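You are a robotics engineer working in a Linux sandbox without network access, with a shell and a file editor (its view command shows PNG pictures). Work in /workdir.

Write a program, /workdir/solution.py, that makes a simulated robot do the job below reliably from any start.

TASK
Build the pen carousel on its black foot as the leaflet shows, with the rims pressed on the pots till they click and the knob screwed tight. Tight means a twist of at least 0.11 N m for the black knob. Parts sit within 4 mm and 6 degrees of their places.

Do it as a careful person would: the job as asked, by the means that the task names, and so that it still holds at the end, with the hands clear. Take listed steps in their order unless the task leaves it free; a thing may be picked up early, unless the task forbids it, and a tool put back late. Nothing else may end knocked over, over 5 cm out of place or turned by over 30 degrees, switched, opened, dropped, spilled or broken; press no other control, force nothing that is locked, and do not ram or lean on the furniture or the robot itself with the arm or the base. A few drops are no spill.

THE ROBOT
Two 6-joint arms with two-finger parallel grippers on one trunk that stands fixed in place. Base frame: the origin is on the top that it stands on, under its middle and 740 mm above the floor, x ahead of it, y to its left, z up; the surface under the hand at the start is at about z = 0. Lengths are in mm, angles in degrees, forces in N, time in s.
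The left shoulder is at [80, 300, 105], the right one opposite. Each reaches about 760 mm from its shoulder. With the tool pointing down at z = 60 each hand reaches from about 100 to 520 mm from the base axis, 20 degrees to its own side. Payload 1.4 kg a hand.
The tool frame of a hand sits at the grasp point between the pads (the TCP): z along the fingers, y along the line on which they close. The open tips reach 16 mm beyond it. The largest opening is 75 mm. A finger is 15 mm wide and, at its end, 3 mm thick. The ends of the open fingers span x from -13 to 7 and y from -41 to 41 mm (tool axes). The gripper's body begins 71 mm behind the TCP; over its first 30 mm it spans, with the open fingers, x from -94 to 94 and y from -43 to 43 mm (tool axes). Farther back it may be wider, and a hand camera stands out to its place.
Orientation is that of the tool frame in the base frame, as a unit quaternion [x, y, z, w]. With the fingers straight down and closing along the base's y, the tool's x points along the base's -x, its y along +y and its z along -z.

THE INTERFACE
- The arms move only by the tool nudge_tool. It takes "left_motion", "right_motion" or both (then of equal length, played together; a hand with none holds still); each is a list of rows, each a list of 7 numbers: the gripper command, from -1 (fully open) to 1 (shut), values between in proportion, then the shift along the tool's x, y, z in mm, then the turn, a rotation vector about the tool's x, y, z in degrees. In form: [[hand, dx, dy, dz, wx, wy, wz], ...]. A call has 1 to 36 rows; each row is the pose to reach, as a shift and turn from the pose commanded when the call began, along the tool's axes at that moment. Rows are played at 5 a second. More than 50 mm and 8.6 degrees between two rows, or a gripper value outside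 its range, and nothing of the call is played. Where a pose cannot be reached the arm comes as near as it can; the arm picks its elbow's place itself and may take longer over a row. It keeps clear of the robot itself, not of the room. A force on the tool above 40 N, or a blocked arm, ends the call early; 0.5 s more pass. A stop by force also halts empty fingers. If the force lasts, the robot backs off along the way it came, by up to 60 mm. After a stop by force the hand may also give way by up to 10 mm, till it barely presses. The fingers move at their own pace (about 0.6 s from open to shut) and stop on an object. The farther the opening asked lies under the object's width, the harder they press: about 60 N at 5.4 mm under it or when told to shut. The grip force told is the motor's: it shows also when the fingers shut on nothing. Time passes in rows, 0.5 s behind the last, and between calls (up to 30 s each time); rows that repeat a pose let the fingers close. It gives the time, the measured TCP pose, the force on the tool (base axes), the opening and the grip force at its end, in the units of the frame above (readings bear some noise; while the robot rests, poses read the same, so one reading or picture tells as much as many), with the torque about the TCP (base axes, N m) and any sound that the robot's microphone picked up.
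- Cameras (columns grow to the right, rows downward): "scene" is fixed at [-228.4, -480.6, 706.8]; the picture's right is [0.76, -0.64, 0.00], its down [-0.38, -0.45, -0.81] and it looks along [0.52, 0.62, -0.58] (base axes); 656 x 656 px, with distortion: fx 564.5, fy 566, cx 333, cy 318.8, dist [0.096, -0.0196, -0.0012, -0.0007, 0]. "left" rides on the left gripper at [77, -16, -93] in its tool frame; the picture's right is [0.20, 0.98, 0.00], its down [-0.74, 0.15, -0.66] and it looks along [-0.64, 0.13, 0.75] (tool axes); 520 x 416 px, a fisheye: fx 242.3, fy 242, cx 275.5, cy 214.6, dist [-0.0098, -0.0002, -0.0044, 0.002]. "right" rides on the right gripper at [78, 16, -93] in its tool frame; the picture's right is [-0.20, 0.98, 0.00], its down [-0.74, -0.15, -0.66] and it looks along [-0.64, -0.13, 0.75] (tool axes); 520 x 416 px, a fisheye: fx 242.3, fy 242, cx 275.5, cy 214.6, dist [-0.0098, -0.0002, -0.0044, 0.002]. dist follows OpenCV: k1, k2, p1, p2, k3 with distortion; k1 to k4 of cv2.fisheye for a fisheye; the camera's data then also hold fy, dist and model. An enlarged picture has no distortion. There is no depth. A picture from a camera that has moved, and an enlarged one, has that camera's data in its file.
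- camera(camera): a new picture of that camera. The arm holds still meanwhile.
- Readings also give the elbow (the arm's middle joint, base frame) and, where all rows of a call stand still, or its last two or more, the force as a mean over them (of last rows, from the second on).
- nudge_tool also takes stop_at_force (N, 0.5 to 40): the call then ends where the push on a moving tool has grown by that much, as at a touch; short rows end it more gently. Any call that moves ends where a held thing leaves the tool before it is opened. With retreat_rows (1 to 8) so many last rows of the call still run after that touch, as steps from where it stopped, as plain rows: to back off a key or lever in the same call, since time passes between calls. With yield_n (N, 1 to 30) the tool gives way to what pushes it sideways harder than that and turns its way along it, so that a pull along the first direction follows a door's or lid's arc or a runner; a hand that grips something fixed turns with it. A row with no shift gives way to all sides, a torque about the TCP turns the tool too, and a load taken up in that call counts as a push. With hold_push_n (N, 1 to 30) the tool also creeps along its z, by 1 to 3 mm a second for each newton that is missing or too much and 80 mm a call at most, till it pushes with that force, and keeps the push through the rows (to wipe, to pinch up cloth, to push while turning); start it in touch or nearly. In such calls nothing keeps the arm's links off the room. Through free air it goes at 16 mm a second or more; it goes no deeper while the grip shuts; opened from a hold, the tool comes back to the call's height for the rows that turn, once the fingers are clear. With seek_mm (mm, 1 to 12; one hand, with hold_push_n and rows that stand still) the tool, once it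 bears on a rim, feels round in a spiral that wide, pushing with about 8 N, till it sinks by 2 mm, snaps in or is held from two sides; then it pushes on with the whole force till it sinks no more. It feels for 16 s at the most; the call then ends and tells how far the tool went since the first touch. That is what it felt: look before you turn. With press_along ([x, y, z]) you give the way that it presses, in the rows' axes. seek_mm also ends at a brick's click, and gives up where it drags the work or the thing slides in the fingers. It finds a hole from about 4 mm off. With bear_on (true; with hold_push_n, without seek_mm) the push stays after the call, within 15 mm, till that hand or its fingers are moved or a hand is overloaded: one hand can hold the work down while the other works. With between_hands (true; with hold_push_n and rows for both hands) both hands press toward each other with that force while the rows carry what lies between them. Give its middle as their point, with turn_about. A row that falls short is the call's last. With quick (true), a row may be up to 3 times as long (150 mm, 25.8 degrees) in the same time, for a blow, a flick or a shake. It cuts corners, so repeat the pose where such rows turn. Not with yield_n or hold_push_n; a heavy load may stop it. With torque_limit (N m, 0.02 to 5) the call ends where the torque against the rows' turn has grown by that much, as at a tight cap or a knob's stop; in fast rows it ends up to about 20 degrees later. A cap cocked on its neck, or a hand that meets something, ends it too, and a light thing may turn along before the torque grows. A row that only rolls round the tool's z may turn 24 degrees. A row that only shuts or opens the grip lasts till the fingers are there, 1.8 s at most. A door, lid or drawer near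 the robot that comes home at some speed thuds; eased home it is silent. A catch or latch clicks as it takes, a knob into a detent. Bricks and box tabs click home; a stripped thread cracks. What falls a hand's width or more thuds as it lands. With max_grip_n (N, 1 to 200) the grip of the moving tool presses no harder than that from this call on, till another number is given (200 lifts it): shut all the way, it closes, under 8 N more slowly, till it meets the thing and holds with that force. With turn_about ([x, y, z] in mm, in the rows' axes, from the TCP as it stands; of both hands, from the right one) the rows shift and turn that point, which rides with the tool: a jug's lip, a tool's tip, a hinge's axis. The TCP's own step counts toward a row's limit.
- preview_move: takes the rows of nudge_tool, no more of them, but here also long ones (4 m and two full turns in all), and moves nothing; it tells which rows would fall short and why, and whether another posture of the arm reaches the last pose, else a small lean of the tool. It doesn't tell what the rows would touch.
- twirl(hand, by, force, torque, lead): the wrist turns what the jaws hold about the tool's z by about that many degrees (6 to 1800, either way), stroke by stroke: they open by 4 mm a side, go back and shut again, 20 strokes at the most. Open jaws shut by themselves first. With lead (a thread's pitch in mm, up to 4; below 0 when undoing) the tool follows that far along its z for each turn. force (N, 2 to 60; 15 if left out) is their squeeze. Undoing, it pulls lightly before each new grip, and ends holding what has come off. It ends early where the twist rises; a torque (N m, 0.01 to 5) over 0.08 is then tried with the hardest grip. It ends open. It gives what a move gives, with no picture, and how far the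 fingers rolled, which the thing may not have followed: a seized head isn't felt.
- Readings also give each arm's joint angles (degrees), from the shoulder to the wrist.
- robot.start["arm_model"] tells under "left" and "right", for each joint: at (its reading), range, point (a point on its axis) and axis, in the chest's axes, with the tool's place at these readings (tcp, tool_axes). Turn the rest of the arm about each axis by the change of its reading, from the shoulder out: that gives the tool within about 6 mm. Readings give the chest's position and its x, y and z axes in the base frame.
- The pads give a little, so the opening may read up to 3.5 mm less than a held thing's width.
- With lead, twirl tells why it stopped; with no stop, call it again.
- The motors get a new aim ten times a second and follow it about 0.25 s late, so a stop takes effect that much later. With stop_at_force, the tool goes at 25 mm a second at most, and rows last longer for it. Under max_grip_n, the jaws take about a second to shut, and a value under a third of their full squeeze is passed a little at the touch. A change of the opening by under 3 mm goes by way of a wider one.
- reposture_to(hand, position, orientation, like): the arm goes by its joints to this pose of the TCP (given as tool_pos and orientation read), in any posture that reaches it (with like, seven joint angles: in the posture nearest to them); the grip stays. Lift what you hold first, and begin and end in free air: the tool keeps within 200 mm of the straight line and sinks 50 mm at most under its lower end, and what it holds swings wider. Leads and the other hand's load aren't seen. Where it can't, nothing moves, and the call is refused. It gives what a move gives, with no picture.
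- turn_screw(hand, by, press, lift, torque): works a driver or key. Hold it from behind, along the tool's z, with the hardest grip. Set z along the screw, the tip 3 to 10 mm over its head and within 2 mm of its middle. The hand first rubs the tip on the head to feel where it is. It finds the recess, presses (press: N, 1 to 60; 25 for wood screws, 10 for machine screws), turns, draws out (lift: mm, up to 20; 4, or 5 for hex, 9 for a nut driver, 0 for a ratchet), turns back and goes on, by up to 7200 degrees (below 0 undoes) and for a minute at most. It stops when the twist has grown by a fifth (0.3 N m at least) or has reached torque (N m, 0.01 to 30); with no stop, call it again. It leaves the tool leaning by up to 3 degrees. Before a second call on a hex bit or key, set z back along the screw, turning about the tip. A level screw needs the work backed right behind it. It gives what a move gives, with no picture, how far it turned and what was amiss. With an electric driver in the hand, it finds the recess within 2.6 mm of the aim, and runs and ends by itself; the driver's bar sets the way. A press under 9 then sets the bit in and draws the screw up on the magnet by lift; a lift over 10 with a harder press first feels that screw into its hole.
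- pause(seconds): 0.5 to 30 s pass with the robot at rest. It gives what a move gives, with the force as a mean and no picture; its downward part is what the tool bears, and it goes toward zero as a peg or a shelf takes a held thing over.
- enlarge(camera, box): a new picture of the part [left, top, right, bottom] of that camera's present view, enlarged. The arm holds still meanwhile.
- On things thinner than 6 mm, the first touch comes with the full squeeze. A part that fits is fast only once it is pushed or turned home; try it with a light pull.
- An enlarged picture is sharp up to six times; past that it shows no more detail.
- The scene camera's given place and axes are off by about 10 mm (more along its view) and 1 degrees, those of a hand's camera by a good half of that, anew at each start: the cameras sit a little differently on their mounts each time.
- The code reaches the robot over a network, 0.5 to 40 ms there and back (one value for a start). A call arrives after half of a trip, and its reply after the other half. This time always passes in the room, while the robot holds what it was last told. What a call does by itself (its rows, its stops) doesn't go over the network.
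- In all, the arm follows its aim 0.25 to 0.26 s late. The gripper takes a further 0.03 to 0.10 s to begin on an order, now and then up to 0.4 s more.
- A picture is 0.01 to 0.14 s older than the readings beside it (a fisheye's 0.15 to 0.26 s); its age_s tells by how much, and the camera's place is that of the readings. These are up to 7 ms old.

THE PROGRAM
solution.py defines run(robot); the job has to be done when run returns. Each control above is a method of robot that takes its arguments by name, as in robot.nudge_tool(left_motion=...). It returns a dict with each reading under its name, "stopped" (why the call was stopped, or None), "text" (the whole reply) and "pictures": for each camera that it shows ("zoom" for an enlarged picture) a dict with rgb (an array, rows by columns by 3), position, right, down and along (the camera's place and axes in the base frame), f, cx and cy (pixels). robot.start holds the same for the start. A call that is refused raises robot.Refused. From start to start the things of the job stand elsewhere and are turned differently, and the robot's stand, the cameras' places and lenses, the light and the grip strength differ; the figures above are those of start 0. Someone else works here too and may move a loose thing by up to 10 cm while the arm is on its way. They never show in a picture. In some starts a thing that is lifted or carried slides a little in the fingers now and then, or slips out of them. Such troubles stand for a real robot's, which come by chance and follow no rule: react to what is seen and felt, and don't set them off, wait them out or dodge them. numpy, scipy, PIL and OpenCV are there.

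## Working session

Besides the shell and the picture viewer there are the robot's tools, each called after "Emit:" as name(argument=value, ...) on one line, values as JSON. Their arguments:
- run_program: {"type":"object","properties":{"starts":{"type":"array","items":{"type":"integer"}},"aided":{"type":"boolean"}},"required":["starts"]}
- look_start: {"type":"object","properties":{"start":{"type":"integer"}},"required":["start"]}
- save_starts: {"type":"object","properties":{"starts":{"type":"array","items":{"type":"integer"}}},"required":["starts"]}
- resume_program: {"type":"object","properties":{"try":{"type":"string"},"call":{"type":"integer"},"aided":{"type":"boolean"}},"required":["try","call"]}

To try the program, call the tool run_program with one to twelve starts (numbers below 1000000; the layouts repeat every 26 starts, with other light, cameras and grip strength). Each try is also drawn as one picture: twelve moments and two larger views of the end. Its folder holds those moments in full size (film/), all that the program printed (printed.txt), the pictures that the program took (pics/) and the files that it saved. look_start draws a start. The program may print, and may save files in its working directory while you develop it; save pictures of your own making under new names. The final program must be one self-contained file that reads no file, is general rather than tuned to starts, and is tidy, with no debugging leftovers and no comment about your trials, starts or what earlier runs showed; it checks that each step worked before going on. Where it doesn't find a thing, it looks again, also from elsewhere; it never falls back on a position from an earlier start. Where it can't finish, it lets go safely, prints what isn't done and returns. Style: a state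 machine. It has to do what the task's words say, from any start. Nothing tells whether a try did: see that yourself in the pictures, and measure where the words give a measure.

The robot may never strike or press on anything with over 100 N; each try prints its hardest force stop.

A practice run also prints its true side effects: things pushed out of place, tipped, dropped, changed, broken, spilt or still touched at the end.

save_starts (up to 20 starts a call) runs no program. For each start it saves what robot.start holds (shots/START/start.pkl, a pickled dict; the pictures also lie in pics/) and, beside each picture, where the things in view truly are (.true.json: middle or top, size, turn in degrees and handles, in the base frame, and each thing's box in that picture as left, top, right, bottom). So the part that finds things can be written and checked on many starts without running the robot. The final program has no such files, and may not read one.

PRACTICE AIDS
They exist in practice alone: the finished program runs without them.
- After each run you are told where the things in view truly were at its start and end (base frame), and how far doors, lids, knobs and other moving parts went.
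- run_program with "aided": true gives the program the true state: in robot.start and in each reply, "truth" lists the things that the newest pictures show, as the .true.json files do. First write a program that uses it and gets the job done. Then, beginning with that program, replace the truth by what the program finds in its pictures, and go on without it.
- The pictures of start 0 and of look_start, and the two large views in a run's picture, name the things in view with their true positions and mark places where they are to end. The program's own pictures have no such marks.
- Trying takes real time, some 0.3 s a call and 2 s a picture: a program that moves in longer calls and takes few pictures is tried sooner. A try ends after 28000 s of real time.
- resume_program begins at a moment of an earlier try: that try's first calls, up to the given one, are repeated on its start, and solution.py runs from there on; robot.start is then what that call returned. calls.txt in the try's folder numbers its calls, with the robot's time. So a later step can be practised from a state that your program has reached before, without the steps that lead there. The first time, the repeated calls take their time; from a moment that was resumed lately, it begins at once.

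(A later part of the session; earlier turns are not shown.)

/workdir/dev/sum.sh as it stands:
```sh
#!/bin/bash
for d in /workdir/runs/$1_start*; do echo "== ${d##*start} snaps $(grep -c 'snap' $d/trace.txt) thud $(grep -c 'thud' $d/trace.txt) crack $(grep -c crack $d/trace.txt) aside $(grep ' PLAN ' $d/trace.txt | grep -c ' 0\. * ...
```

Emit:
run_program(starts=[124,125,126,127,128,129,130,131,132,133,134,135])

```text
start 124: the program ran to its end; ended at 651 s after 431 calls; force stops 0; side effects: none; picture: runs/047_start124/film.png
truly, at the start (base frame, mm): blue bearing ring middle [431.0, 180.0, 6.0], turned -141.0 degrees; wooden turntable middle [648.0, 406.0, 19.0], turned -129.0 degrees; long silver sleeve middle [411.0, 324.0, 31.0], turned -42.0 degrees; red clip dish middle [538.0, 175.0, 8.0], turned 163.0 degrees; brass collar middle [391.0, 254.0, 13.0], turned -131.0 degrees; small pen pot middle [485.0, 502.0, 43.0], turned 63.0 degrees; small pen pot middle [285.0, 352.0, 43.0], turned -3.0 degrees; small pen pot middle [484.0, 112.0, 43.0], turned 125.0 degrees; black knob middle [359.0, 191.0, 13.0], turned 138.0 degrees; black pot rim middle [282.0, 214.0, 6.0], turned -62.0 degrees; black pot rim middle [403.0, 409.0, 6.0], turned -43.0 degrees; black pot rim middle [421.0, -18.0, 6.0], turned -176.0 degrees; carousel foot middle [509.0, 297.0, 84.0], turned -135.0 degrees; leaflet middle [343.0, -336.0, 133.0], turned -135.0 degrees; grey felt pad middle [296.0, 83.0, 7.0], turned -135.0 degrees; round magnet middle [205.0, 120.0, 6.0], turned 45.0 degrees
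truly, at the end (base frame, mm): wooden turntable middle [509.0, 297.0, 47.0], turned -130.0 degrees; long silver sleeve middle [509.0, 297.0, 97.0], turned -27.0 degrees; red clip dish middle [509.0, 297.0, 136.0], turned 178.0 degrees; brass collar middle [509.0, 297.0, 145.0], turned -146.0 degrees; small pen pot middle [456.0, 279.0, 77.0], turned 31.0 degrees; small pen pot middle [551.0, 262.0, 77.0], turned -33.0 degrees; small pen pot middle [519.0, 352.0, 77.0], turned 94.0 degrees; black knob middle [509.0, 297.0, 178.0], turned 153.0 degrees; black pot rim middle [456.0, 279.0, 117.0], turned -47.0 degrees; black pot rim middle [519.0, 352.0, 117.0], turned -14.0 degrees; black pot rim middle [551.0, 262.0, 117.0], turned -146.0 degrees; leaflet middle [343.0, -336.0, 133.0], turned -135.0 degrees; carousel foot middle [509.0, 297.0, 84.0], turned -135.0 degrees; white sole plate middle [322.0, -95.0, 9.0], turned -135.0 degrees; yellow foam core middle [265.0, -39.0, 7.0], turned -135.0 degrees; leaflet middle [749.0, 86.0, 133.0], turned -135.0 degrees
real 1272 cpu 149 calls 431 t 651.1

start 125: the program ran to its end; ended at 682 s after 498 calls; force stops 0; side effects: none; picture: runs/047_start125/film.png
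truly, at the start (base frame, mm): blue bearing ring middle [441.0, 410.0, 6.0], turned 137.0 degrees; wooden turntable middle [568.0, 514.0, 19.0], turned 144.0 degrees; long silver sleeve middle [692.0, 248.0, 31.0], turned 100.0 degrees; red clip dish middle [717.0, 342.0, 8.0], turned -55.0 degrees; brass collar middle [407.0, 219.0, 13.0], turned 132.0 degrees; small pen pot middle [386.0, 365.0, 43.0], turned 119.0 degrees; small pen pot middle [405.0, 87.0, 43.0], turned -136.0 degrees; small pen pot middle [435.0, 11.0, 43.0], turned -34.0 degrees; black knob middle [344.0, 198.0, 13.0], turned 148.0 degrees; black pot rim middle [261.0, 453.0, 6.0], turned -90.0 degrees; black pot rim middle [234.0, 196.0, 6.0], turned -75.0 degrees; black pot rim middle [515.0, 134.0, 6.0], turned -152.0 degrees; leaflet middle [348.0, -337.0, 133.0], turned -135.0 degrees; carousel foot middle [509.0, 297.0, 84.0], turned -135.0 degrees; white sole plate middle [322.0, -95.0, 9.0], turned -135.0 degrees; grey felt pad middle [296.0, 83.0, 7.0], turned -135.0 degrees
truly, at the end (base frame, mm): wooden turntable middle [509.0, 297.0, 47.0], turned 144.0 degrees; long silver sleeve middle [509.0, 297.0, 97.0], turned 112.0 degrees; red clip dish middle [509.0, 297.0, 136.0], turned -41.0 degrees; brass collar middle [509.0, 297.0, 145.0], turned 101.0 degrees; small pen pot middle [485.0, 348.0, 77.0], turned 73.0 degrees; small pen pot middle [476.0, 252.0, 77.0], turned -93.0 degrees; small pen pot middle [564.0, 292.0, 77.0], turned -4.0 degrees; black knob middle [509.0, 297.0, 178.0], turned 164.0 degrees; black pot rim middle [564.0, 292.0, 117.0], turned -120.0 degrees; black pot rim middle [476.0, 252.0, 117.0], turned 15.0 degrees; black pot rim middle [485.0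, 348.0, 117.0], turned -167.0 degrees; leaflet middle [348.0, -337.0, 133.0], turned -135.0 degrees; carousel foot middle [509.0, 297.0, 84.0], turned -135.0 degrees; white sole plate middle [322.0, -95.0, 9.0], turned -135.0 degrees; yellow foam core middle [265.0, -39.0, 7.0], turned -135.0 degrees; leaflet middle [728.0, 66.0, 133.0], turned -136.0 degrees
real 1321 cpu 141 calls 498 t 682.0

start 126: the program ran to its end; ended at 812 s after 482 calls; force stops 0; side effects: none; picture: runs/047_start126/film.png
truly, at the start (base frame, mm): blue bearing ring middle [446.0, 293.0, 6.0], turned 104.0 degrees; wooden turntable middle [222.0, 438.0, 19.0], turned 3.0 degrees; long silver sleeve middle [211.0, 154.0, 31.0], turned -94.0 degrees; red clip dish middle [459.0, 85.0, 8.0], turned 72.0 degrees; brass collar middle [443.0, 352.0, 13.0], turned 11.0 degrees; small pen pot middle [288.0, 80.0, 43.0], turned 57.0 degrees; small pen pot middle [70.0, 136.0, 43.0], turned 165.0 degrees; small pen pot middle [507.0, -55.0, 43.0], turned -84.0 degrees; black knob middle [138.0, 255.0, 13.0], turned 41.0 degrees; black pot rim middle [177.0, -13.0, 6.0], turned 127.0 degrees; black pot rim middle [391.0, -1.0, 6.0], turned 94.0 degrees; black pot rim middle [373.0, 96.0, 6.0], turned 91.0 degrees; carousel foot middle [300.0, 220.0, 84.0], turned -90.0 degrees; yellow foam core middle [365.0, -190.0, 7.0], turned -90.0 degrees; white sole plate middle [445.0, -190.0, 9.0], turned -90.0 degrees; eraser shell middle [285.0, -190.0, 10.0], turned -90.0 degrees
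truly, at the end (base frame, mm): wooden turntable middle [300.0, 220.0, 47.0], turned -113.0 degrees; long silver sleeve middle [300.0, 220.0, 97.0], turned -95.0 degrees; red clip dish middle [300.0, 220.0, 136.0], turned 71.0 degrees; brass collar middle [300.0, 220.0, 145.0], turned 10.0 degrees; small pen pot middle [350.0, 198.0, 77.0], turned 101.0 degrees; small pen pot middle [293.0, 275.0, 77.0], turned -106.0 degrees; small pen pot middle [254.0, 187.0, 77.0], turned -54.0 degrees; black knob middle [300.0, 220.0, 178.0], turned -110.0 degrees; black pot rim middle [254.0, 187.0, 117.0], turned -143.0 degrees; black pot rim middle [293.0, 275.0, 117.0], turned 79.0 degrees; black pot rim middle [350.0, 198.0, 117.0], turned 91.0 degrees; carousel foot middle [300.0, 220.0, 84.0], turned -90.0 degrees; round magnet middle [210.0, -230.0, 6.0], turned 90.0 degrees; round magnet middle [210.0, -175.0, 6.0], turned 90.0 degrees; eraser shell middle [285.0, -190.0, 10.0], turned -90.0 degrees; round magnet middle [210.0, -120.0, 6.0], turned 90.0 degrees
real 1551 cpu 257 calls 482 t 812.3

start 127: the program ran to its end; ended at 693 s after 458 calls; force stops 0; side effects: none; picture: runs/047_start127/film.png
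truly, at the start (base frame, mm): blue bearing ring middle [339.0, 299.0, 6.0], turned 47.0 degrees; wooden turntable middle [615.0, 478.0, 19.0], turned -135.0 degrees; long silver sleeve middle [728.0, 430.0, 31.0], turned -44.0 degrees; red clip dish middle [600.0, 231.0, 8.0], turned 120.0 degrees; brass collar middle [407.0, -9.0, 13.0], turned -32.0 degrees; small pen pot middle [280.0, 385.0, 43.0], turned -46.0 degrees; small pen pot middle [361.0, 444.0, 43.0], turned 31.0 degrees; small pen pot middle [463.0, 172.0, 43.0], turned -130.0 degrees; black knob middle [545.0, 163.0, 13.0], turned -3.0 degrees; black pot rim middle [384.0, 234.0, 6.0], turned 120.0 degrees; black pot rim middle [372.0, 121.0, 6.0], turned 54.0 degrees; black pot rim middle [458.0, 66.0, 6.0], turned 35.0 degrees; leaflet middle [351.0, -335.0, 133.0], turned -136.0 degrees; white sole plate middle [322.0, -95.0, 9.0], turned -135.0 degrees; yellow foam core middle [265.0, -39.0, 7.0], turned -135.0 degrees; grey felt pad middle [352.0, 27.0, 7.0], turned -135.0 degrees
truly, at the end (base frame, mm): wooden turntable middle [509.0, 297.0, 47.0], turned -135.0 degrees; long silver sleeve middle [509.0, 297.0, 97.0], turned -29.0 degrees; red clip dish middle [510.0, 297.0, 136.0], turned -105.0 degrees; brass collar middle [510.0, 297.0, 145.0], turned 13.0 degrees; small pen pot middle [547.0, 257.0, 77.0], turned -97.0 degrees; small pen pot middle [455.0, 282.0, 77.0], turned 17.0 degrees; small pen pot middle [524.0, 351.0, 77.0], turned -159.0 degrees; black knob middle [509.0, 297.0, 178.0], turned -4.0 degrees; black pot rim middle [524.0, 351.0, 117.0], turned 136.0 degrees; black pot rim middle [455.0, 282.0, 117.0], turned 84.0 degrees; black pot rim middle [547.0, 257.0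, 117.0], turned 35.0 degrees; leaflet middle [351.0, -335.0, 133.0], turned -136.0 degrees; carousel foot middle [509.0, 297.0, 84.0], turned -135.0 degrees; white sole plate middle [322.0, -95.0, 9.0], turned -135.0 degrees; yellow foam core middle [265.0, -39.0, 7.0], turned -135.0 degrees; leaflet middle [738.0, 96.0, 133.0], turned -136.0 degrees
real 1345 cpu 164 calls 458 t 692.5

start 128: the program ran to its end; ended at 702 s after 484 calls; force stops 0; side effects: none; picture: runs/047_start128/film.png
truly, at the start (base frame, mm): blue bearing ring middle [453.0, 318.0, 6.0], turned -18.0 degrees; wooden turntable middle [310.0, 320.0, 19.0], turned -90.0 degrees; long silver sleeve middle [103.0, 169.0, 31.0], turned 37.0 degrees; red clip dish middle [194.0, 161.0, 8.0], turned -168.0 degrees; brass collar middle [406.0, 39.0, 13.0], turned 46.0 degrees; small pen pot middle [460.0, 149.0, 43.0], turned -57.0 degrees; small pen pot middle [132.0, 66.0, 43.0], turned 108.0 degrees; small pen pot middle [540.0, -123.0, 43.0], turned -61.0 degrees; black knob middle [205.0, 13.0, 13.0], turned -155.0 degrees; black pot rim middle [248.0, -57.0, 6.0], turned 92.0 degrees; black pot rim middle [325.0, -72.0, 6.0], turned -89.0 degrees; black pot rim middle [412.0, -74.0, 6.0], turned -106.0 degrees; yellow foam core middle [365.0, -290.0, 7.0], turned -90.0 degrees; white sole plate middle [445.0, -290.0, 9.0], turned -90.0 degrees; grey felt pad middle [380.0, -182.0, 7.0], turned -90.0 degrees; eraser shell middle [285.0, -290.0, 10.0], turned -90.0 degrees
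truly, at the end (base frame, mm): wooden turntable middle [300.0, 120.0, 47.0], turned -82.0 degrees; long silver sleeve middle [300.0, 120.0, 97.0], turned -23.0 degrees; red clip dish middle [300.0, 120.0, 136.0], turned -109.0 degrees; brass collar middle [300.0, 120.0, 145.0], turned 61.0 degrees; small pen pot middle [265.0, 165.0, 77.0], turned -69.0 degrees; small pen pot middle [279.0, 68.0, 77.0], turned 96.0 degrees; small pen pot middle [354.0, 128.0, 77.0], turned -107.0 degrees; black knob middle [300.0, 120.0, 178.0], turned -125.0 degrees; black pot rim middle [265.0, 165.0, 117.0], turned 108.0 degrees; black pot rim middle [279.0, 68.0, 117.0], turned -119.0 degrees; black pot rim middle [354.0, 128.0, 117.0], turned -76.0 degrees; carousel foot middle [300.0, 120.0, 84.0], turned -90.0 degrees; round magnet middle [210.0, -220.0, 6.0], turned 90.0 degrees; round magnet middle [210.0, -275.0, 6.0], turned 90.0 degrees; round magnet middle [210.0, -330.0, 6.0], turned 90.0 degrees; eraser shell middle [285.0, -290.0, 10.0], turned -90.0 degrees
real 1354 cpu 168 calls 484 t 701.5

start 129: the program ran to its end; ended at 728 s after 528 calls; force stops 0; side effects: none; picture: runs/047_start129/film.png
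truly, at the start (base frame, mm): blue bearing ring middle [292.0, 340.0, 6.0], turned 148.0 degrees; wooden turntable middle [581.0, 500.0, 19.0], turned -107.0 degrees; long silver sleeve middle [670.0, 285.0, 31.0], turned -8.0 degrees; red clip dish middle [553.0, 186.0, 8.0], turned 53.0 degrees; brass collar middle [441.0, 392.0, 13.0], turned -47.0 degrees; small pen pot middle [382.0, 146.0, 43.0], turned -43.0 degrees; small pen pot middle [447.0, 203.0, 43.0], turned 40.0 degrees; small pen pot middle [485.0, 106.0, 43.0], turned 153.0 degrees; black knob middle [391.0, 447.0, 13.0], turned 16.0 degrees; black pot rim middle [332.0, 222.0, 6.0], turned 34.0 degrees; black pot rim middle [226.0, 266.0, 6.0], turned 54.0 degrees; black pot rim middle [454.0, -55.0, 6.0], turned 137.0 degrees; leaflet middle [344.0, -337.0, 133.0], turned -135.0 degrees; carousel foot middle [509.0, 297.0, 84.0], turned -135.0 degrees; white sole plate middle [322.0, -95.0, 9.0], turned -135.0 degrees; grey felt pad middle [296.0, 83.0, 7.0], turned -135.0 degrees
truly, at the end (base frame, mm): wooden turntable middle [509.0, 297.0, 47.0], turned -112.0 degrees; long silver sleeve middle [509.0, 297.0, 97.0], turned 22.0 degrees; red clip dish middle [509.0, 297.0, 136.0], turned 97.0 degrees; brass collar middle [509.0, 297.0, 145.0], turned -18.0 degrees; small pen pot middle [560.0, 276.0, 77.0], turned -23.0 degrees; small pen pot middle [502.0, 352.0, 77.0], turned 23.0 degrees; small pen pot middle [465.0, 264.0, 77.0], turned -162.0 degrees; black knob middle [509.0, 297.0, 178.0], turned -13.0 degrees; black pot rim middle [502.0, 352.0, 117.0], turned 3.0 degrees; black pot rim middle [465.0, 264.0, 117.0], turned 54.0 degrees; black pot rim middle [560.0, 276.0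, 117.0], turned 167.0 degrees; leaflet middle [344.0, -337.0, 133.0], turned -135.0 degrees; carousel foot middle [509.0, 297.0, 84.0], turned -135.0 degrees; white sole plate middle [322.0, -95.0, 9.0], turned -135.0 degrees; yellow foam core middle [265.0, -39.0, 7.0], turned -135.0 degrees; leaflet middle [772.0, 107.0, 133.0], turned -135.0 degrees
real 1417 cpu 163 calls 528 t 728.5

start 130: the program ran to its end; ended at 619 s after 401 calls; force stops 0; side effects: none; picture: runs/047_start130/film.png
truly, at the start (base frame, mm): blue bearing ring middle [442.0, 318.0, 6.0], turned -170.0 degrees; wooden turntable middle [310.0, 420.0, 19.0], turned -90.0 degrees; long silver sleeve middle [439.0, 423.0, 31.0], turned -17.0 degrees; red clip dish middle [123.0, 133.0, 8.0], turned 106.0 degrees; brass collar middle [462.0, 267.0, 13.0], turned -63.0 degrees; small pen pot middle [235.0, -54.0, 43.0], turned -7.0 degrees; small pen pot middle [314.0, 85.0, 43.0], turned -82.0 degrees; small pen pot middle [416.0, 164.0, 43.0], turned -150.0 degrees; black knob middle [184.0, 291.0, 13.0], turned -152.0 degrees; black pot rim middle [143.0, 21.0, 6.0], turned -146.0 degrees; black pot rim middle [351.0, -3.0, 6.0], turned 98.0 degrees; black pot rim middle [455.0, 6.0, 6.0], turned 81.0 degrees; yellow foam core middle [365.0, -190.0, 7.0], turned -90.0 degrees; carousel foot middle [300.0, 220.0, 84.0], turned -90.0 degrees; white sole plate middle [445.0, -190.0, 9.0], turned -90.0 degrees; eraser shell middle [285.0, -190.0, 10.0], turned -90.0 degrees
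truly, at the end (base frame, mm): wooden turntable middle [300.0, 220.0, 47.0], turned -91.0 degrees; long silver sleeve middle [300.0, 220.0, 97.0], turned -85.0 degrees; red clip dish middle [300.0, 220.0, 136.0], turned 121.0 degrees; brass collar middle [300.0, 220.0, 145.0], turned -38.0 degrees; small pen pot middle [355.0, 218.0, 77.0], turned 53.0 degrees; small pen pot middle [271.0, 173.0, 77.0], turned -67.0 degrees; small pen pot middle [272.0, 269.0, 77.0], turned 174.0 degrees; black knob middle [300.0, 220.0, 178.0], turned -75.0 degrees; black pot rim middle [271.0, 173.0, 117.0], turned -148.0 degrees; black pot rim middle [272.0, 269.0, 117.0], turned 113.0 degrees; black pot rim middle [355.0, 218.0, 117.0], turned 96.0 degrees; carousel foot middle [300.0, 220.0, 84.0], turned -90.0 degrees; round magnet middle [210.0, -230.0, 6.0], turned 90.0 degrees; round magnet middle [210.0, -175.0, 6.0], turned 90.0 degrees; eraser shell middle [285.0, -190.0, 10.0], turned -90.0 degrees; round magnet middle [210.0, -120.0, 6.0], turned 90.0 degrees
real 1330 cpu 182 calls 401 t 618.9

start 131: the program ran to its end; ended at 589 s after 394 calls; force stops 0; side effects: none; picture: runs/047_start131/film.png
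truly, at the start (base frame, mm): blue bearing ring middle [433.0, 175.0, 6.0], turned 102.0 degrees; wooden turntable middle [254.0, 313.0, 19.0], turned -95.0 degrees; long silver sleeve middle [453.0, 111.0, 31.0], turned -111.0 degrees; red clip dish middle [451.0, 288.0, 8.0], turned -145.0 degrees; brass collar middle [245.0, -25.0, 13.0], turned -125.0 degrees; small pen pot middle [161.0, 86.0, 43.0], turned 41.0 degrees; small pen pot middle [381.0, -1.0, 43.0], turned 79.0 degrees; small pen pot middle [470.0, 16.0, 43.0], turned 69.0 degrees; black knob middle [332.0, -98.0, 13.0], turned 86.0 degrees; black pot rim middle [131.0, -134.0, 6.0], turned 172.0 degrees; black pot rim middle [221.0, -101.0, 6.0], turned -72.0 degrees; black pot rim middle [474.0, -154.0, 6.0], turned 2.0 degrees; yellow foam core middle [365.0, -290.0, 7.0], turned -90.0 degrees; white sole plate middle [445.0, -290.0, 9.0], turned -90.0 degrees; grey felt pad middle [380.0, -182.0, 7.0], turned -90.0 degrees; eraser shell middle [285.0, -290.0, 10.0], turned -90.0 degrees
truly, at the end (base frame, mm): wooden turntable middle [300.0, 120.0, 47.0], turned -97.0 degrees; long silver sleeve middle [300.0, 120.0, 97.0], turned -80.0 degrees; red clip dish middle [300.0, 120.0, 136.0], turned -160.0 degrees; brass collar middle [300.0, 120.0, 145.0], turned -78.0 degrees; small pen pot middle [279.0, 172.0, 77.0], turned 42.0 degrees; small pen pot middle [266.0, 76.0, 77.0], turned 95.0 degrees; small pen pot middle [355.0, 115.0, 77.0], turned 129.0 degrees; black knob middle [300.0, 120.0, 178.0], turned 116.0 degrees; black pot rim middle [266.0, 76.0, 117.0], turned -83.0 degrees; black pot rim middle [279.0, 172.0, 117.0], turned -28.0 degrees; black pot rim middle [355.0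, 115.0, 117.0], turned 2.0 degrees; carousel foot middle [300.0, 120.0, 84.0], turned -90.0 degrees; round magnet middle [210.0, -275.0, 6.0], turned 90.0 degrees; round magnet middle [210.0, -220.0, 6.0], turned 90.0 degrees; eraser shell middle [285.0, -290.0, 10.0], turned -90.0 degrees; round magnet middle [210.0, -330.0, 6.0], turned 90.0 degrees
real 1193 cpu 153 calls 394 t 589.4

start 132: the program ran to its end; ended at 708 s after 468 calls; force stops 0; side effects: none; picture: runs/047_start132/film.png
truly, at the start (base frame, mm): blue bearing ring middle [132.0, 227.0, 6.0], turned 74.0 degrees; wooden turntable middle [324.0, 304.0, 19.0], turned -98.0 degrees; long silver sleeve middle [273.0, -2.0, 31.0], turned -118.0 degrees; red clip dish middle [438.0, 137.0, 8.0], turned 91.0 degrees; brass collar middle [344.0, 12.0, 13.0], turned 11.0 degrees; small pen pot middle [455.0, -142.0, 43.0], turned 83.0 degrees; small pen pot middle [137.0, 126.0, 43.0], turned -108.0 degrees; small pen pot middle [452.0, -61.0, 43.0], turned -128.0 degrees; black knob middle [467.0, 57.0, 13.0], turned -46.0 degrees; black pot rim middle [96.0, 2.0, 6.0], turned -162.0 degrees; black pot rim middle [90.0, -117.0, 6.0], turned -5.0 degrees; black pot rim middle [240.0, -71.0, 6.0], turned -5.0 degrees; yellow foam core middle [365.0, -290.0, 7.0], turned -90.0 degrees; white sole plate middle [445.0, -290.0, 9.0], turned -90.0 degrees; grey felt pad middle [380.0, -182.0, 7.0], turned -90.0 degrees; eraser shell middle [285.0, -290.0, 10.0], turned -90.0 degrees
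truly, at the end (base frame, mm): wooden turntable middle [300.0, 120.0, 47.0], turned -96.0 degrees; long silver sleeve middle [300.0, 120.0, 97.0], turned -116.0 degrees; red clip dish middle [300.0, 120.0, 136.0], turned 106.0 degrees; brass collar middle [300.0, 120.0, 145.0], turned -19.0 degrees; small pen pot middle [355.0, 115.0, 77.0], turned 174.0 degrees; small pen pot middle [277.0, 170.0, 77.0], turned -108.0 degrees; small pen pot middle [268.0, 74.0, 77.0], turned -67.0 degrees; black knob middle [300.0, 120.0, 178.0], turned -91.0 degrees; black pot rim middle [268.0, 74.0, 117.0], turned 72.0 degrees; black pot rim middle [355.0, 115.0, 117.0], turned 70.0 degrees; black pot rim middle [277.0, 170.0, 117.0], turned 11.0 degrees; carousel foot middle [300.0, 120.0, 84.0], turned -90.0 degrees; round magnet middle [210.0, -275.0, 6.0], turned 90.0 degrees; round magnet middle [210.0, -220.0, 6.0], turned 90.0 degrees; eraser shell middle [285.0, -290.0, 10.0], turned -90.0 degrees; round magnet middle [210.0, -330.0, 6.0], turned 90.0 degrees
real 1345 cpu 169 calls 468 t 707.8

start 133: the program ran to its end; ended at 687 s after 475 calls; force stops 0; side effects: none; picture: runs/047_start133/film.png
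truly, at the start (base frame, mm): blue bearing ring middle [186.0, 131.0, 6.0], turned -103.0 degrees; wooden turntable middle [373.0, 414.0, 19.0], turned 168.0 degrees; long silver sleeve middle [475.0, 20.0, 31.0], turned 85.0 degrees; red clip dish middle [457.0, 196.0, 8.0], turned -162.0 degrees; brass collar middle [228.0, 323.0, 13.0], turned -177.0 degrees; small pen pot middle [158.0, 423.0, 43.0], turned -4.0 degrees; small pen pot middle [294.0, 109.0, 43.0], turned -168.0 degrees; small pen pot middle [460.0, 109.0, 43.0], turned 144.0 degrees; black knob middle [139.0, 189.0, 13.0], turned 150.0 degrees; black pot rim middle [277.0, -7.0, 6.0], turned 91.0 degrees; black pot rim middle [74.0, 122.0, 6.0], turned -179.0 degrees; black pot rim middle [368.0, 22.0, 6.0], turned -105.0 degrees; carousel foot middle [300.0, 220.0, 84.0], turned -90.0 degrees; yellow foam core middle [365.0, -190.0, 7.0], turned -90.0 degrees; white sole plate middle [445.0, -190.0, 9.0], turned -90.0 degrees; eraser shell middle [285.0, -190.0, 10.0], turned -90.0 degrees
truly, at the end (base frame, mm): wooden turntable middle [300.0, 220.0, 47.0], turned 159.0 degrees; long silver sleeve middle [300.0, 220.0, 97.0], turned 68.0 degrees; red clip dish middle [300.0, 220.0, 136.0], turned -89.0 degrees; brass collar middle [300.0, 221.0, 145.0], turned -128.0 degrees; small pen pot middle [354.0, 230.0, 77.0], turned -17.0 degrees; small pen pot middle [264.0, 263.0, 77.0], turned -154.0 degrees; small pen pot middle [279.0, 169.0, 77.0], turned 172.0 degrees; black knob middle [300.0, 220.0, 178.0], turned 151.0 degrees; black pot rim middle [264.0, 263.0, 117.0], turned 121.0 degrees; black pot rim middle [279.0, 169.0, 117.0], turned 166.0 degrees; black pot rim middle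 [354.0, 230.0, 117.0], turned -116.0 degrees; carousel foot middle [300.0, 220.0, 84.0], turned -90.0 degrees; round magnet middle [210.0, -230.0, 6.0], turned 90.0 degrees; round magnet middle [210.0, -175.0, 6.0], turned 90.0 degrees; eraser shell middle [285.0, -190.0, 10.0], turned -90.0 degrees; round magnet middle [210.0, -120.0, 6.0], turned 90.0 degrees
real 1352 cpu 150 calls 475 t 686.8

start 134: the program ran to its end; ended at 290 s after 179 calls; force stops 0; side effects: none; picture: runs/047_start134/film.png
truly, at the start (base frame, mm): blue bearing ring middle [342.0, 377.0, 6.0], turned 126.0 degrees; wooden turntable middle [637.0, 470.0, 19.0], turned 136.0 degrees; long silver sleeve middle [601.0, 339.0, 31.0], turned -126.0 degrees; red clip dish middle [566.0, 172.0, 8.0], turned 0.0 degrees; brass collar middle [383.0, 350.0, 13.0], turned 140.0 degrees; small pen pot middle [388.0, 245.0, 43.0], turned -68.0 degrees; small pen pot middle [451.0, 194.0, 43.0], turned 57.0 degrees; small pen pot middle [498.0, 113.0, 43.0], turned 67.0 degrees; black knob middle [394.0, 120.0, 13.0], turned 103.0 degrees; black pot rim middle [235.0, 337.0, 6.0], turned -132.0 degrees; black pot rim middle [436.0, 422.0, 6.0], turned 82.0 degrees; black pot rim middle [455.0, -18.0, 6.0], turned 175.0 degrees; leaflet middle [343.0, -336.0, 133.0], turned -135.0 degrees; carousel foot middle [509.0, 297.0, 84.0], turned -135.0 degrees; white sole plate middle [322.0, -95.0, 9.0], turned -135.0 degrees; grey felt pad middle [296.0, 83.0, 7.0], turned -135.0 degrees
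truly, at the end (base frame, mm): blue bearing ring middle [509.0, 297.0, 22.0], turned 126.0 degrees; wooden turntable middle [607.0, 452.0, 19.0], turned 132.0 degrees; long silver sleeve middle [386.0, 124.0, 31.0], turned -142.0 degrees; red clip dish middle [566.0, 172.0, 8.0], turned 0.0 degrees; brass collar middle [383.0, 350.0, 13.0], turned 140.0 degrees; small pen pot middle [388.0, 245.0, 43.0], turned -68.0 degrees; small pen pot middle [309.0, 274.0, 43.0], turned 72.0 degrees; small pen pot middle [498.0, 113.0, 43.0], turned 67.0 degrees; black knob middle [409.0, 112.0, 13.0], turned 97.0 degrees; black pot rim middle [235.0, 337.0, 6.0], turned -132.0 degrees; black pot rim middle [436.0, 422.0, 6.0], turned 82.0 degrees; black pot rim middle [455.0, -18.0, 6.0], turned 175.0 degrees; leaflet middle [343.0, -336.0, 133.0], turned -135.0 degrees; white sole plate middle [322.0, -95.0, 9.0], turned -135.0 degrees; yellow foam core middle [265.0, -39.0, 7.0], turned -135.0 degrees; round magnet middle [205.0, 120.0, 6.0], turned 45.0 degrees
real 659 cpu 104 calls 179 t 290.1

start 135: the program ran to its end; ended at 712 s after 490 calls; force stops 0; side effects: none; picture: runs/047_start135/film.png
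truly, at the start (base frame, mm): blue bearing ring middle [194.0, 124.0, 6.0], turned -131.0 degrees; wooden turntable middle [255.0, 314.0, 19.0], turned -113.0 degrees; long silver sleeve middle [362.0, -8.0, 31.0], turned -151.0 degrees; red clip dish middle [412.0, 128.0, 8.0], turned 97.0 degrees; brass collar middle [245.0, 8.0, 13.0], turned 21.0 degrees; small pen pot middle [121.0, 60.0, 43.0], turned 167.0 degrees; small pen pot middle [47.0, -119.0, 43.0], turned 27.0 degrees; small pen pot middle [458.0, 301.0, 43.0], turned -80.0 degrees; black knob middle [303.0, -30.0, 13.0], turned -27.0 degrees; black pot rim middle [478.0, -170.0, 6.0], turned -130.0 degrees; black pot rim middle [267.0, -108.0, 6.0], turned 79.0 degrees; black pot rim middle [457.0, 47.0, 6.0], turned -103.0 degrees; yellow foam core middle [365.0, -290.0, 7.0], turned -90.0 degrees; white sole plate middle [445.0, -290.0, 9.0], turned -90.0 degrees; grey felt pad middle [380.0, -182.0, 7.0], turned -90.0 degrees; eraser shell middle [285.0, -290.0, 10.0], turned -90.0 degrees
truly, at the end (base frame, mm): wooden turntable middle [300.0, 120.0, 47.0], turned -113.0 degrees; long silver sleeve middle [300.0, 120.0, 97.0], turned 159.0 degrees; red clip dish middle [300.0, 120.0, 136.0], turned 54.0 degrees; brass collar middle [300.0, 120.0, 145.0], turned 6.0 degrees; small pen pot middle [294.0, 176.0, 77.0], turned 167.0 degrees; small pen pot middle [351.0, 98.0, 77.0], turned 148.0 degrees; small pen pot middle [255.0, 85.0, 77.0], turned -67.0 degrees; black knob middle [300.0, 120.0, 178.0], turned -12.0 degrees; black pot rim middle [351.0, 98.0, 117.0], turned -10.0 degrees; black pot rim middle [255.0, 85.0, 117.0], turned 94.0 degrees; black pot rim middle [294.0,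 176.0, 117.0], turned -162.0 degrees; carousel foot middle [300.0, 120.0, 84.0], turned -90.0 degrees; round magnet middle [210.0, -275.0, 6.0], turned 90.0 degrees; round magnet middle [210.0, -220.0, 6.0], turned 90.0 degrees; eraser shell middle [285.0, -290.0, 10.0], turned -90.0 degrees; round magnet middle [210.0, -330.0, 6.0], turned 90.0 degrees
real 1466 cpu 203 calls 490 t 712.1
```

```bash
cd /workdir && dev/sum.sh 047 | uniq -c | sed 's/^ *1 //'; grep -v '^      \[' runs/047_start134/trace.txt | grep -v 'STATE\|settle\|flip' | cut -c1-170 | head -80
```

```text
== 124 snaps 3 thud 0 crack 0 aside 2  tw 
== 125 snaps 3 thud 0 crack 0 aside 2  tw 
== 126 snaps 3 thud 0 crack 0 aside 2  tw 
Setback: the pot is no longer where it was
== 127 snaps 3 thud 0 crack 0 aside 1  tw 
Setback: the pot is no longer where it was
== 128 snaps 3 thud 0 crack 0 aside 1  tw 
== 129 snaps 3 thud 0 crack 0 aside 3  tw 
== 130 snaps 3 thud 0 crack 0 aside 0  tw 
== 131 snaps 3 thud 0 crack 0 aside 0  tw 
== 132 snaps 3 thud 0 crack 0 aside 2  tw 
== 133 snaps 3 thud 0 crack 0 aside 1  tw 
Setback: the rim is no longer where it was
      2 Setback: the rim meets something on its way down
Setback: the sleeve has slipped out of the fingers
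== 134 snaps 0 thud 0 crack 0 aside 2  tw 
      4 Setback: the left arm has no free way
Setback: the turntable has slipped out of the fingers
      6 Setback: the left arm has no free way
Not done: the turntable isn't fitted.
      3 Not done: the pot isn't fitted.
      3 Not done: the rim isn't fitted.
Not done: the sleeve isn't fitted.
Not done: the dish isn't fitted.
Not done: the collar isn't fitted.
Not done: the knob isn't fitted.
== 135 snaps 3 thud 1 crack 0 aside 2  tw 
      2 Setback: the dish has slipped out of the fingers
   fingers left (0.94, array([-0.06,  1.89,  2.18,  0.12, -0.24, -0.27]))
   fingers right (0.9, array([-2.84,  1.74,  8.7 , -0.5 , -0.19,  0.08]))
  #7 t=8 found rim [471.82  10.96   7.26] 0 84
  #7 t=8 found pot [405.64 277.83  47.71] 1 78
  #7 t=8 found knob [20.33 49.61 20.92] 0 75
  #7 t=8 found pot [474.09 223.38  38.92] 2 70
  #7 t=8 found foot [530.32 328.22   7.14] 1 61
  #7 t=8 found dish [592.68 205.64   5.16] 1 60
  #8 t=8 found collar [397.2  378.89  13.48] 1 87
  #16 t=8 travel left [ -6.41 175.   245.     0.    35.    -0.  ] [3]
  #18 t=35 found blue ring [351.6  388.91   5.86] 0 96
  #18 t=35 found rim [446.32 437.57   6.87] 0 86
  #18 t=35 found pot [517.73 127.81  43.84] 0 84
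  #18 t=35 found sleeve [617.63 358.51  30.51] 1 70
  #18 t=35 found turntable [646.54 490.17   3.75] 1 64
  #18 t=35 found rim [244.2  345.91   6.55] 1 64
  #18 t=35 travel left [-16.52 200.   215.    20.    22.    -0.  ] [11]
  #20 t=43 travel left [  0. 175. 245.   0.  35.  -0.] [10]
  #22 t=46 travel right [ 48.6 295.  245.    0.   35.   -0. ] [25, 4]
  #25 t=52 travel right [ 68.63 240.   215.   -20.    22.    -0.  ] [17]
  #27 t=55 travel right [  0. 175. 245.   0.  35.  -0.] [22, 23]
  #45 t=61 forecast turntable 9.7 False
  #45 t=61 forecast rim 1.9 False
  #45 t=61 forecast sleeve 11.4 False
  #45 t=61 PLAN sleeve [613.51 351.92] -> [396.37 133.4    0.  ] left 53 165 150 0 None 2.7 4.0
  #45 t=61 travel right [ 17.83 175.   245.     0.    35.    -0.  ] [7]
  #46 t=70 travel left [  5.44 553.57 125.   -20.44  53.    -0.  ] [37, 12]
  #52 t=82 travel left [  5.65 541.42  91.84 -20.65  53.    -0.  ] [5]
  #58 t=90 pad [-1.84 -0.25 58.83]
  #61 t=95 travel left [-26.38 374.58  72.44  -3.62  52.92  -0.72] [10, 33, 11]
  #67 t=109 down 0 1.0 [ 1.28 -0.47  0.5 ] [-0.1  0.4 -0.8]
  #70 t=112 forecast turntable 9.9 False
  #70 t=112 forecast rim 1.9 False
  #70 t=112 forecast dish 1.5 False
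  #70 t=112 forecast knob inf False
  #70 t=112 PLAN blue ring [348.4  385.56] -> [517.88 307.26  15.98] left 30 180 180 72 None 0.0 2.2
  #70 t=112 travel left [ 16.53 300.82 125.   -16.53  30.    -0.  ] [6, 28]
  #74 t=125 travel left [ 16.69 300.42  44.01 -16.69  30.    -0.  ] [9]
  #81 t=136 pad [ 0.07 -0.4  11.98]
  #84 t=141 travel left [  1.01 455.67 194.26  -1.01  28.96  -0.51] [26, 6]
  #96 t=159 down 0 134.0 [-0.6  -0.01 -2.41] [0.2 0.  0.3]
  #98 t=159 off [0.66 0.14 2.84] 0.2943746133731289
  #99 t=163 down 0 73 [-0.7   0.1   2.17] [ 1.7  0.  -0.3]
  #102 t=168 forecast turntable 8.9 False
  #102 t=168 forecast pot 0.0 True
  #102 t=168 PLAN pot [459.9  205.21] -> [316.58 284.96   0.  ] left 30 165 180 0 None 0.0 0.2
  #102 t=168 travel left [-13.28 411.43 125.    -1.72  30.    -0.  ] [6, 15]
  #106 t=174 travel left [-13.21 411.23 108.04  -1.79  30.    -0.  ] [2]
  #110 t=180 pad [ 0.16 -0.63 75.79]
  #113 t=184 travel left [ -3.43 256.99  89.87   3.43  30.21   0.09] [10, 18, 11]
  #119 t=198 down 0 1.0 [-0.95 -1.31  0.35] [0.1 0.1 0.1]
  #122 t=202 forecast turntable 9.1 False
  #122 t=202 forecast rim 2.1 False
  #122 t=202 forecast dish 1.4 False
  #122 t=202 forecast knob inf False
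  #122 t=202 PLAN turntable [641.38 485.62] -> [516.47 310.93  27.93] left 48 240 240 24 None 9.1 11.7
  #122 t=202 travel left [ 17.71 580.4  125.    42.29  48.    -0.  ] [22, 27, 13]
  #131 t=225 travel left [ 17.12 602.14  60.11  42.88  48.    -0.  ] [7]
  #138 t=236 pad [ 1.04 -0.4  28.72]
  #141 t=240 travel left [  1.42 455.42 212.15  58.58  48.23   0.58] None
Setback: the left arm has no free way
  #142 t=240 travel left [  1.21 454.62 212.83  58.79  48.74   0.45] None
Setback: the left arm has no free way
  #143 t=240 travel left [  1.17 454.52 212.99  58.83  48.66   0.43] None
Setback: the left arm has no free way
  #144 t=240 travel left [ 17.64 607.67  44.98  42.36  48.66   0.39] None
Setback: the left arm has no free way
Setback: the turntable has slipped out of the fingers
  #152 t=250 found turntable [625.91 472.88   3.13] 1 60
  #153 t=250 forecast turntable 1.2 False
  #153 t=250 forecast rim 1.3 False
  #153 t=250 forecast dish 1.4 False
  #153 t=250 forecast knob inf False
  #153 t=250 PLAN turntable [626.58 474.32] -> [515.28 310.92  27.89] left 40 180 180 36 None 1.2 2.8
  #153 t=250 travel left [ 17.1 562.8 125.  -17.1  40.   -0. ] [6, 13]
  #158 t=263 travel left [ 17.09 592.42  60.12 -17.09  40.    -0.  ] [8]
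  #162 t=268 pad [-0.37  0.28 28.23]
  #165 t=272 travel left [  1.38 452.66 211.25  -1.38  40.71  -0.45] None
Setback: the left arm has no free way
  #166 t=272 travel left [  1.37 452.21 211.42  -1.37  40.66  -0.38] None
```

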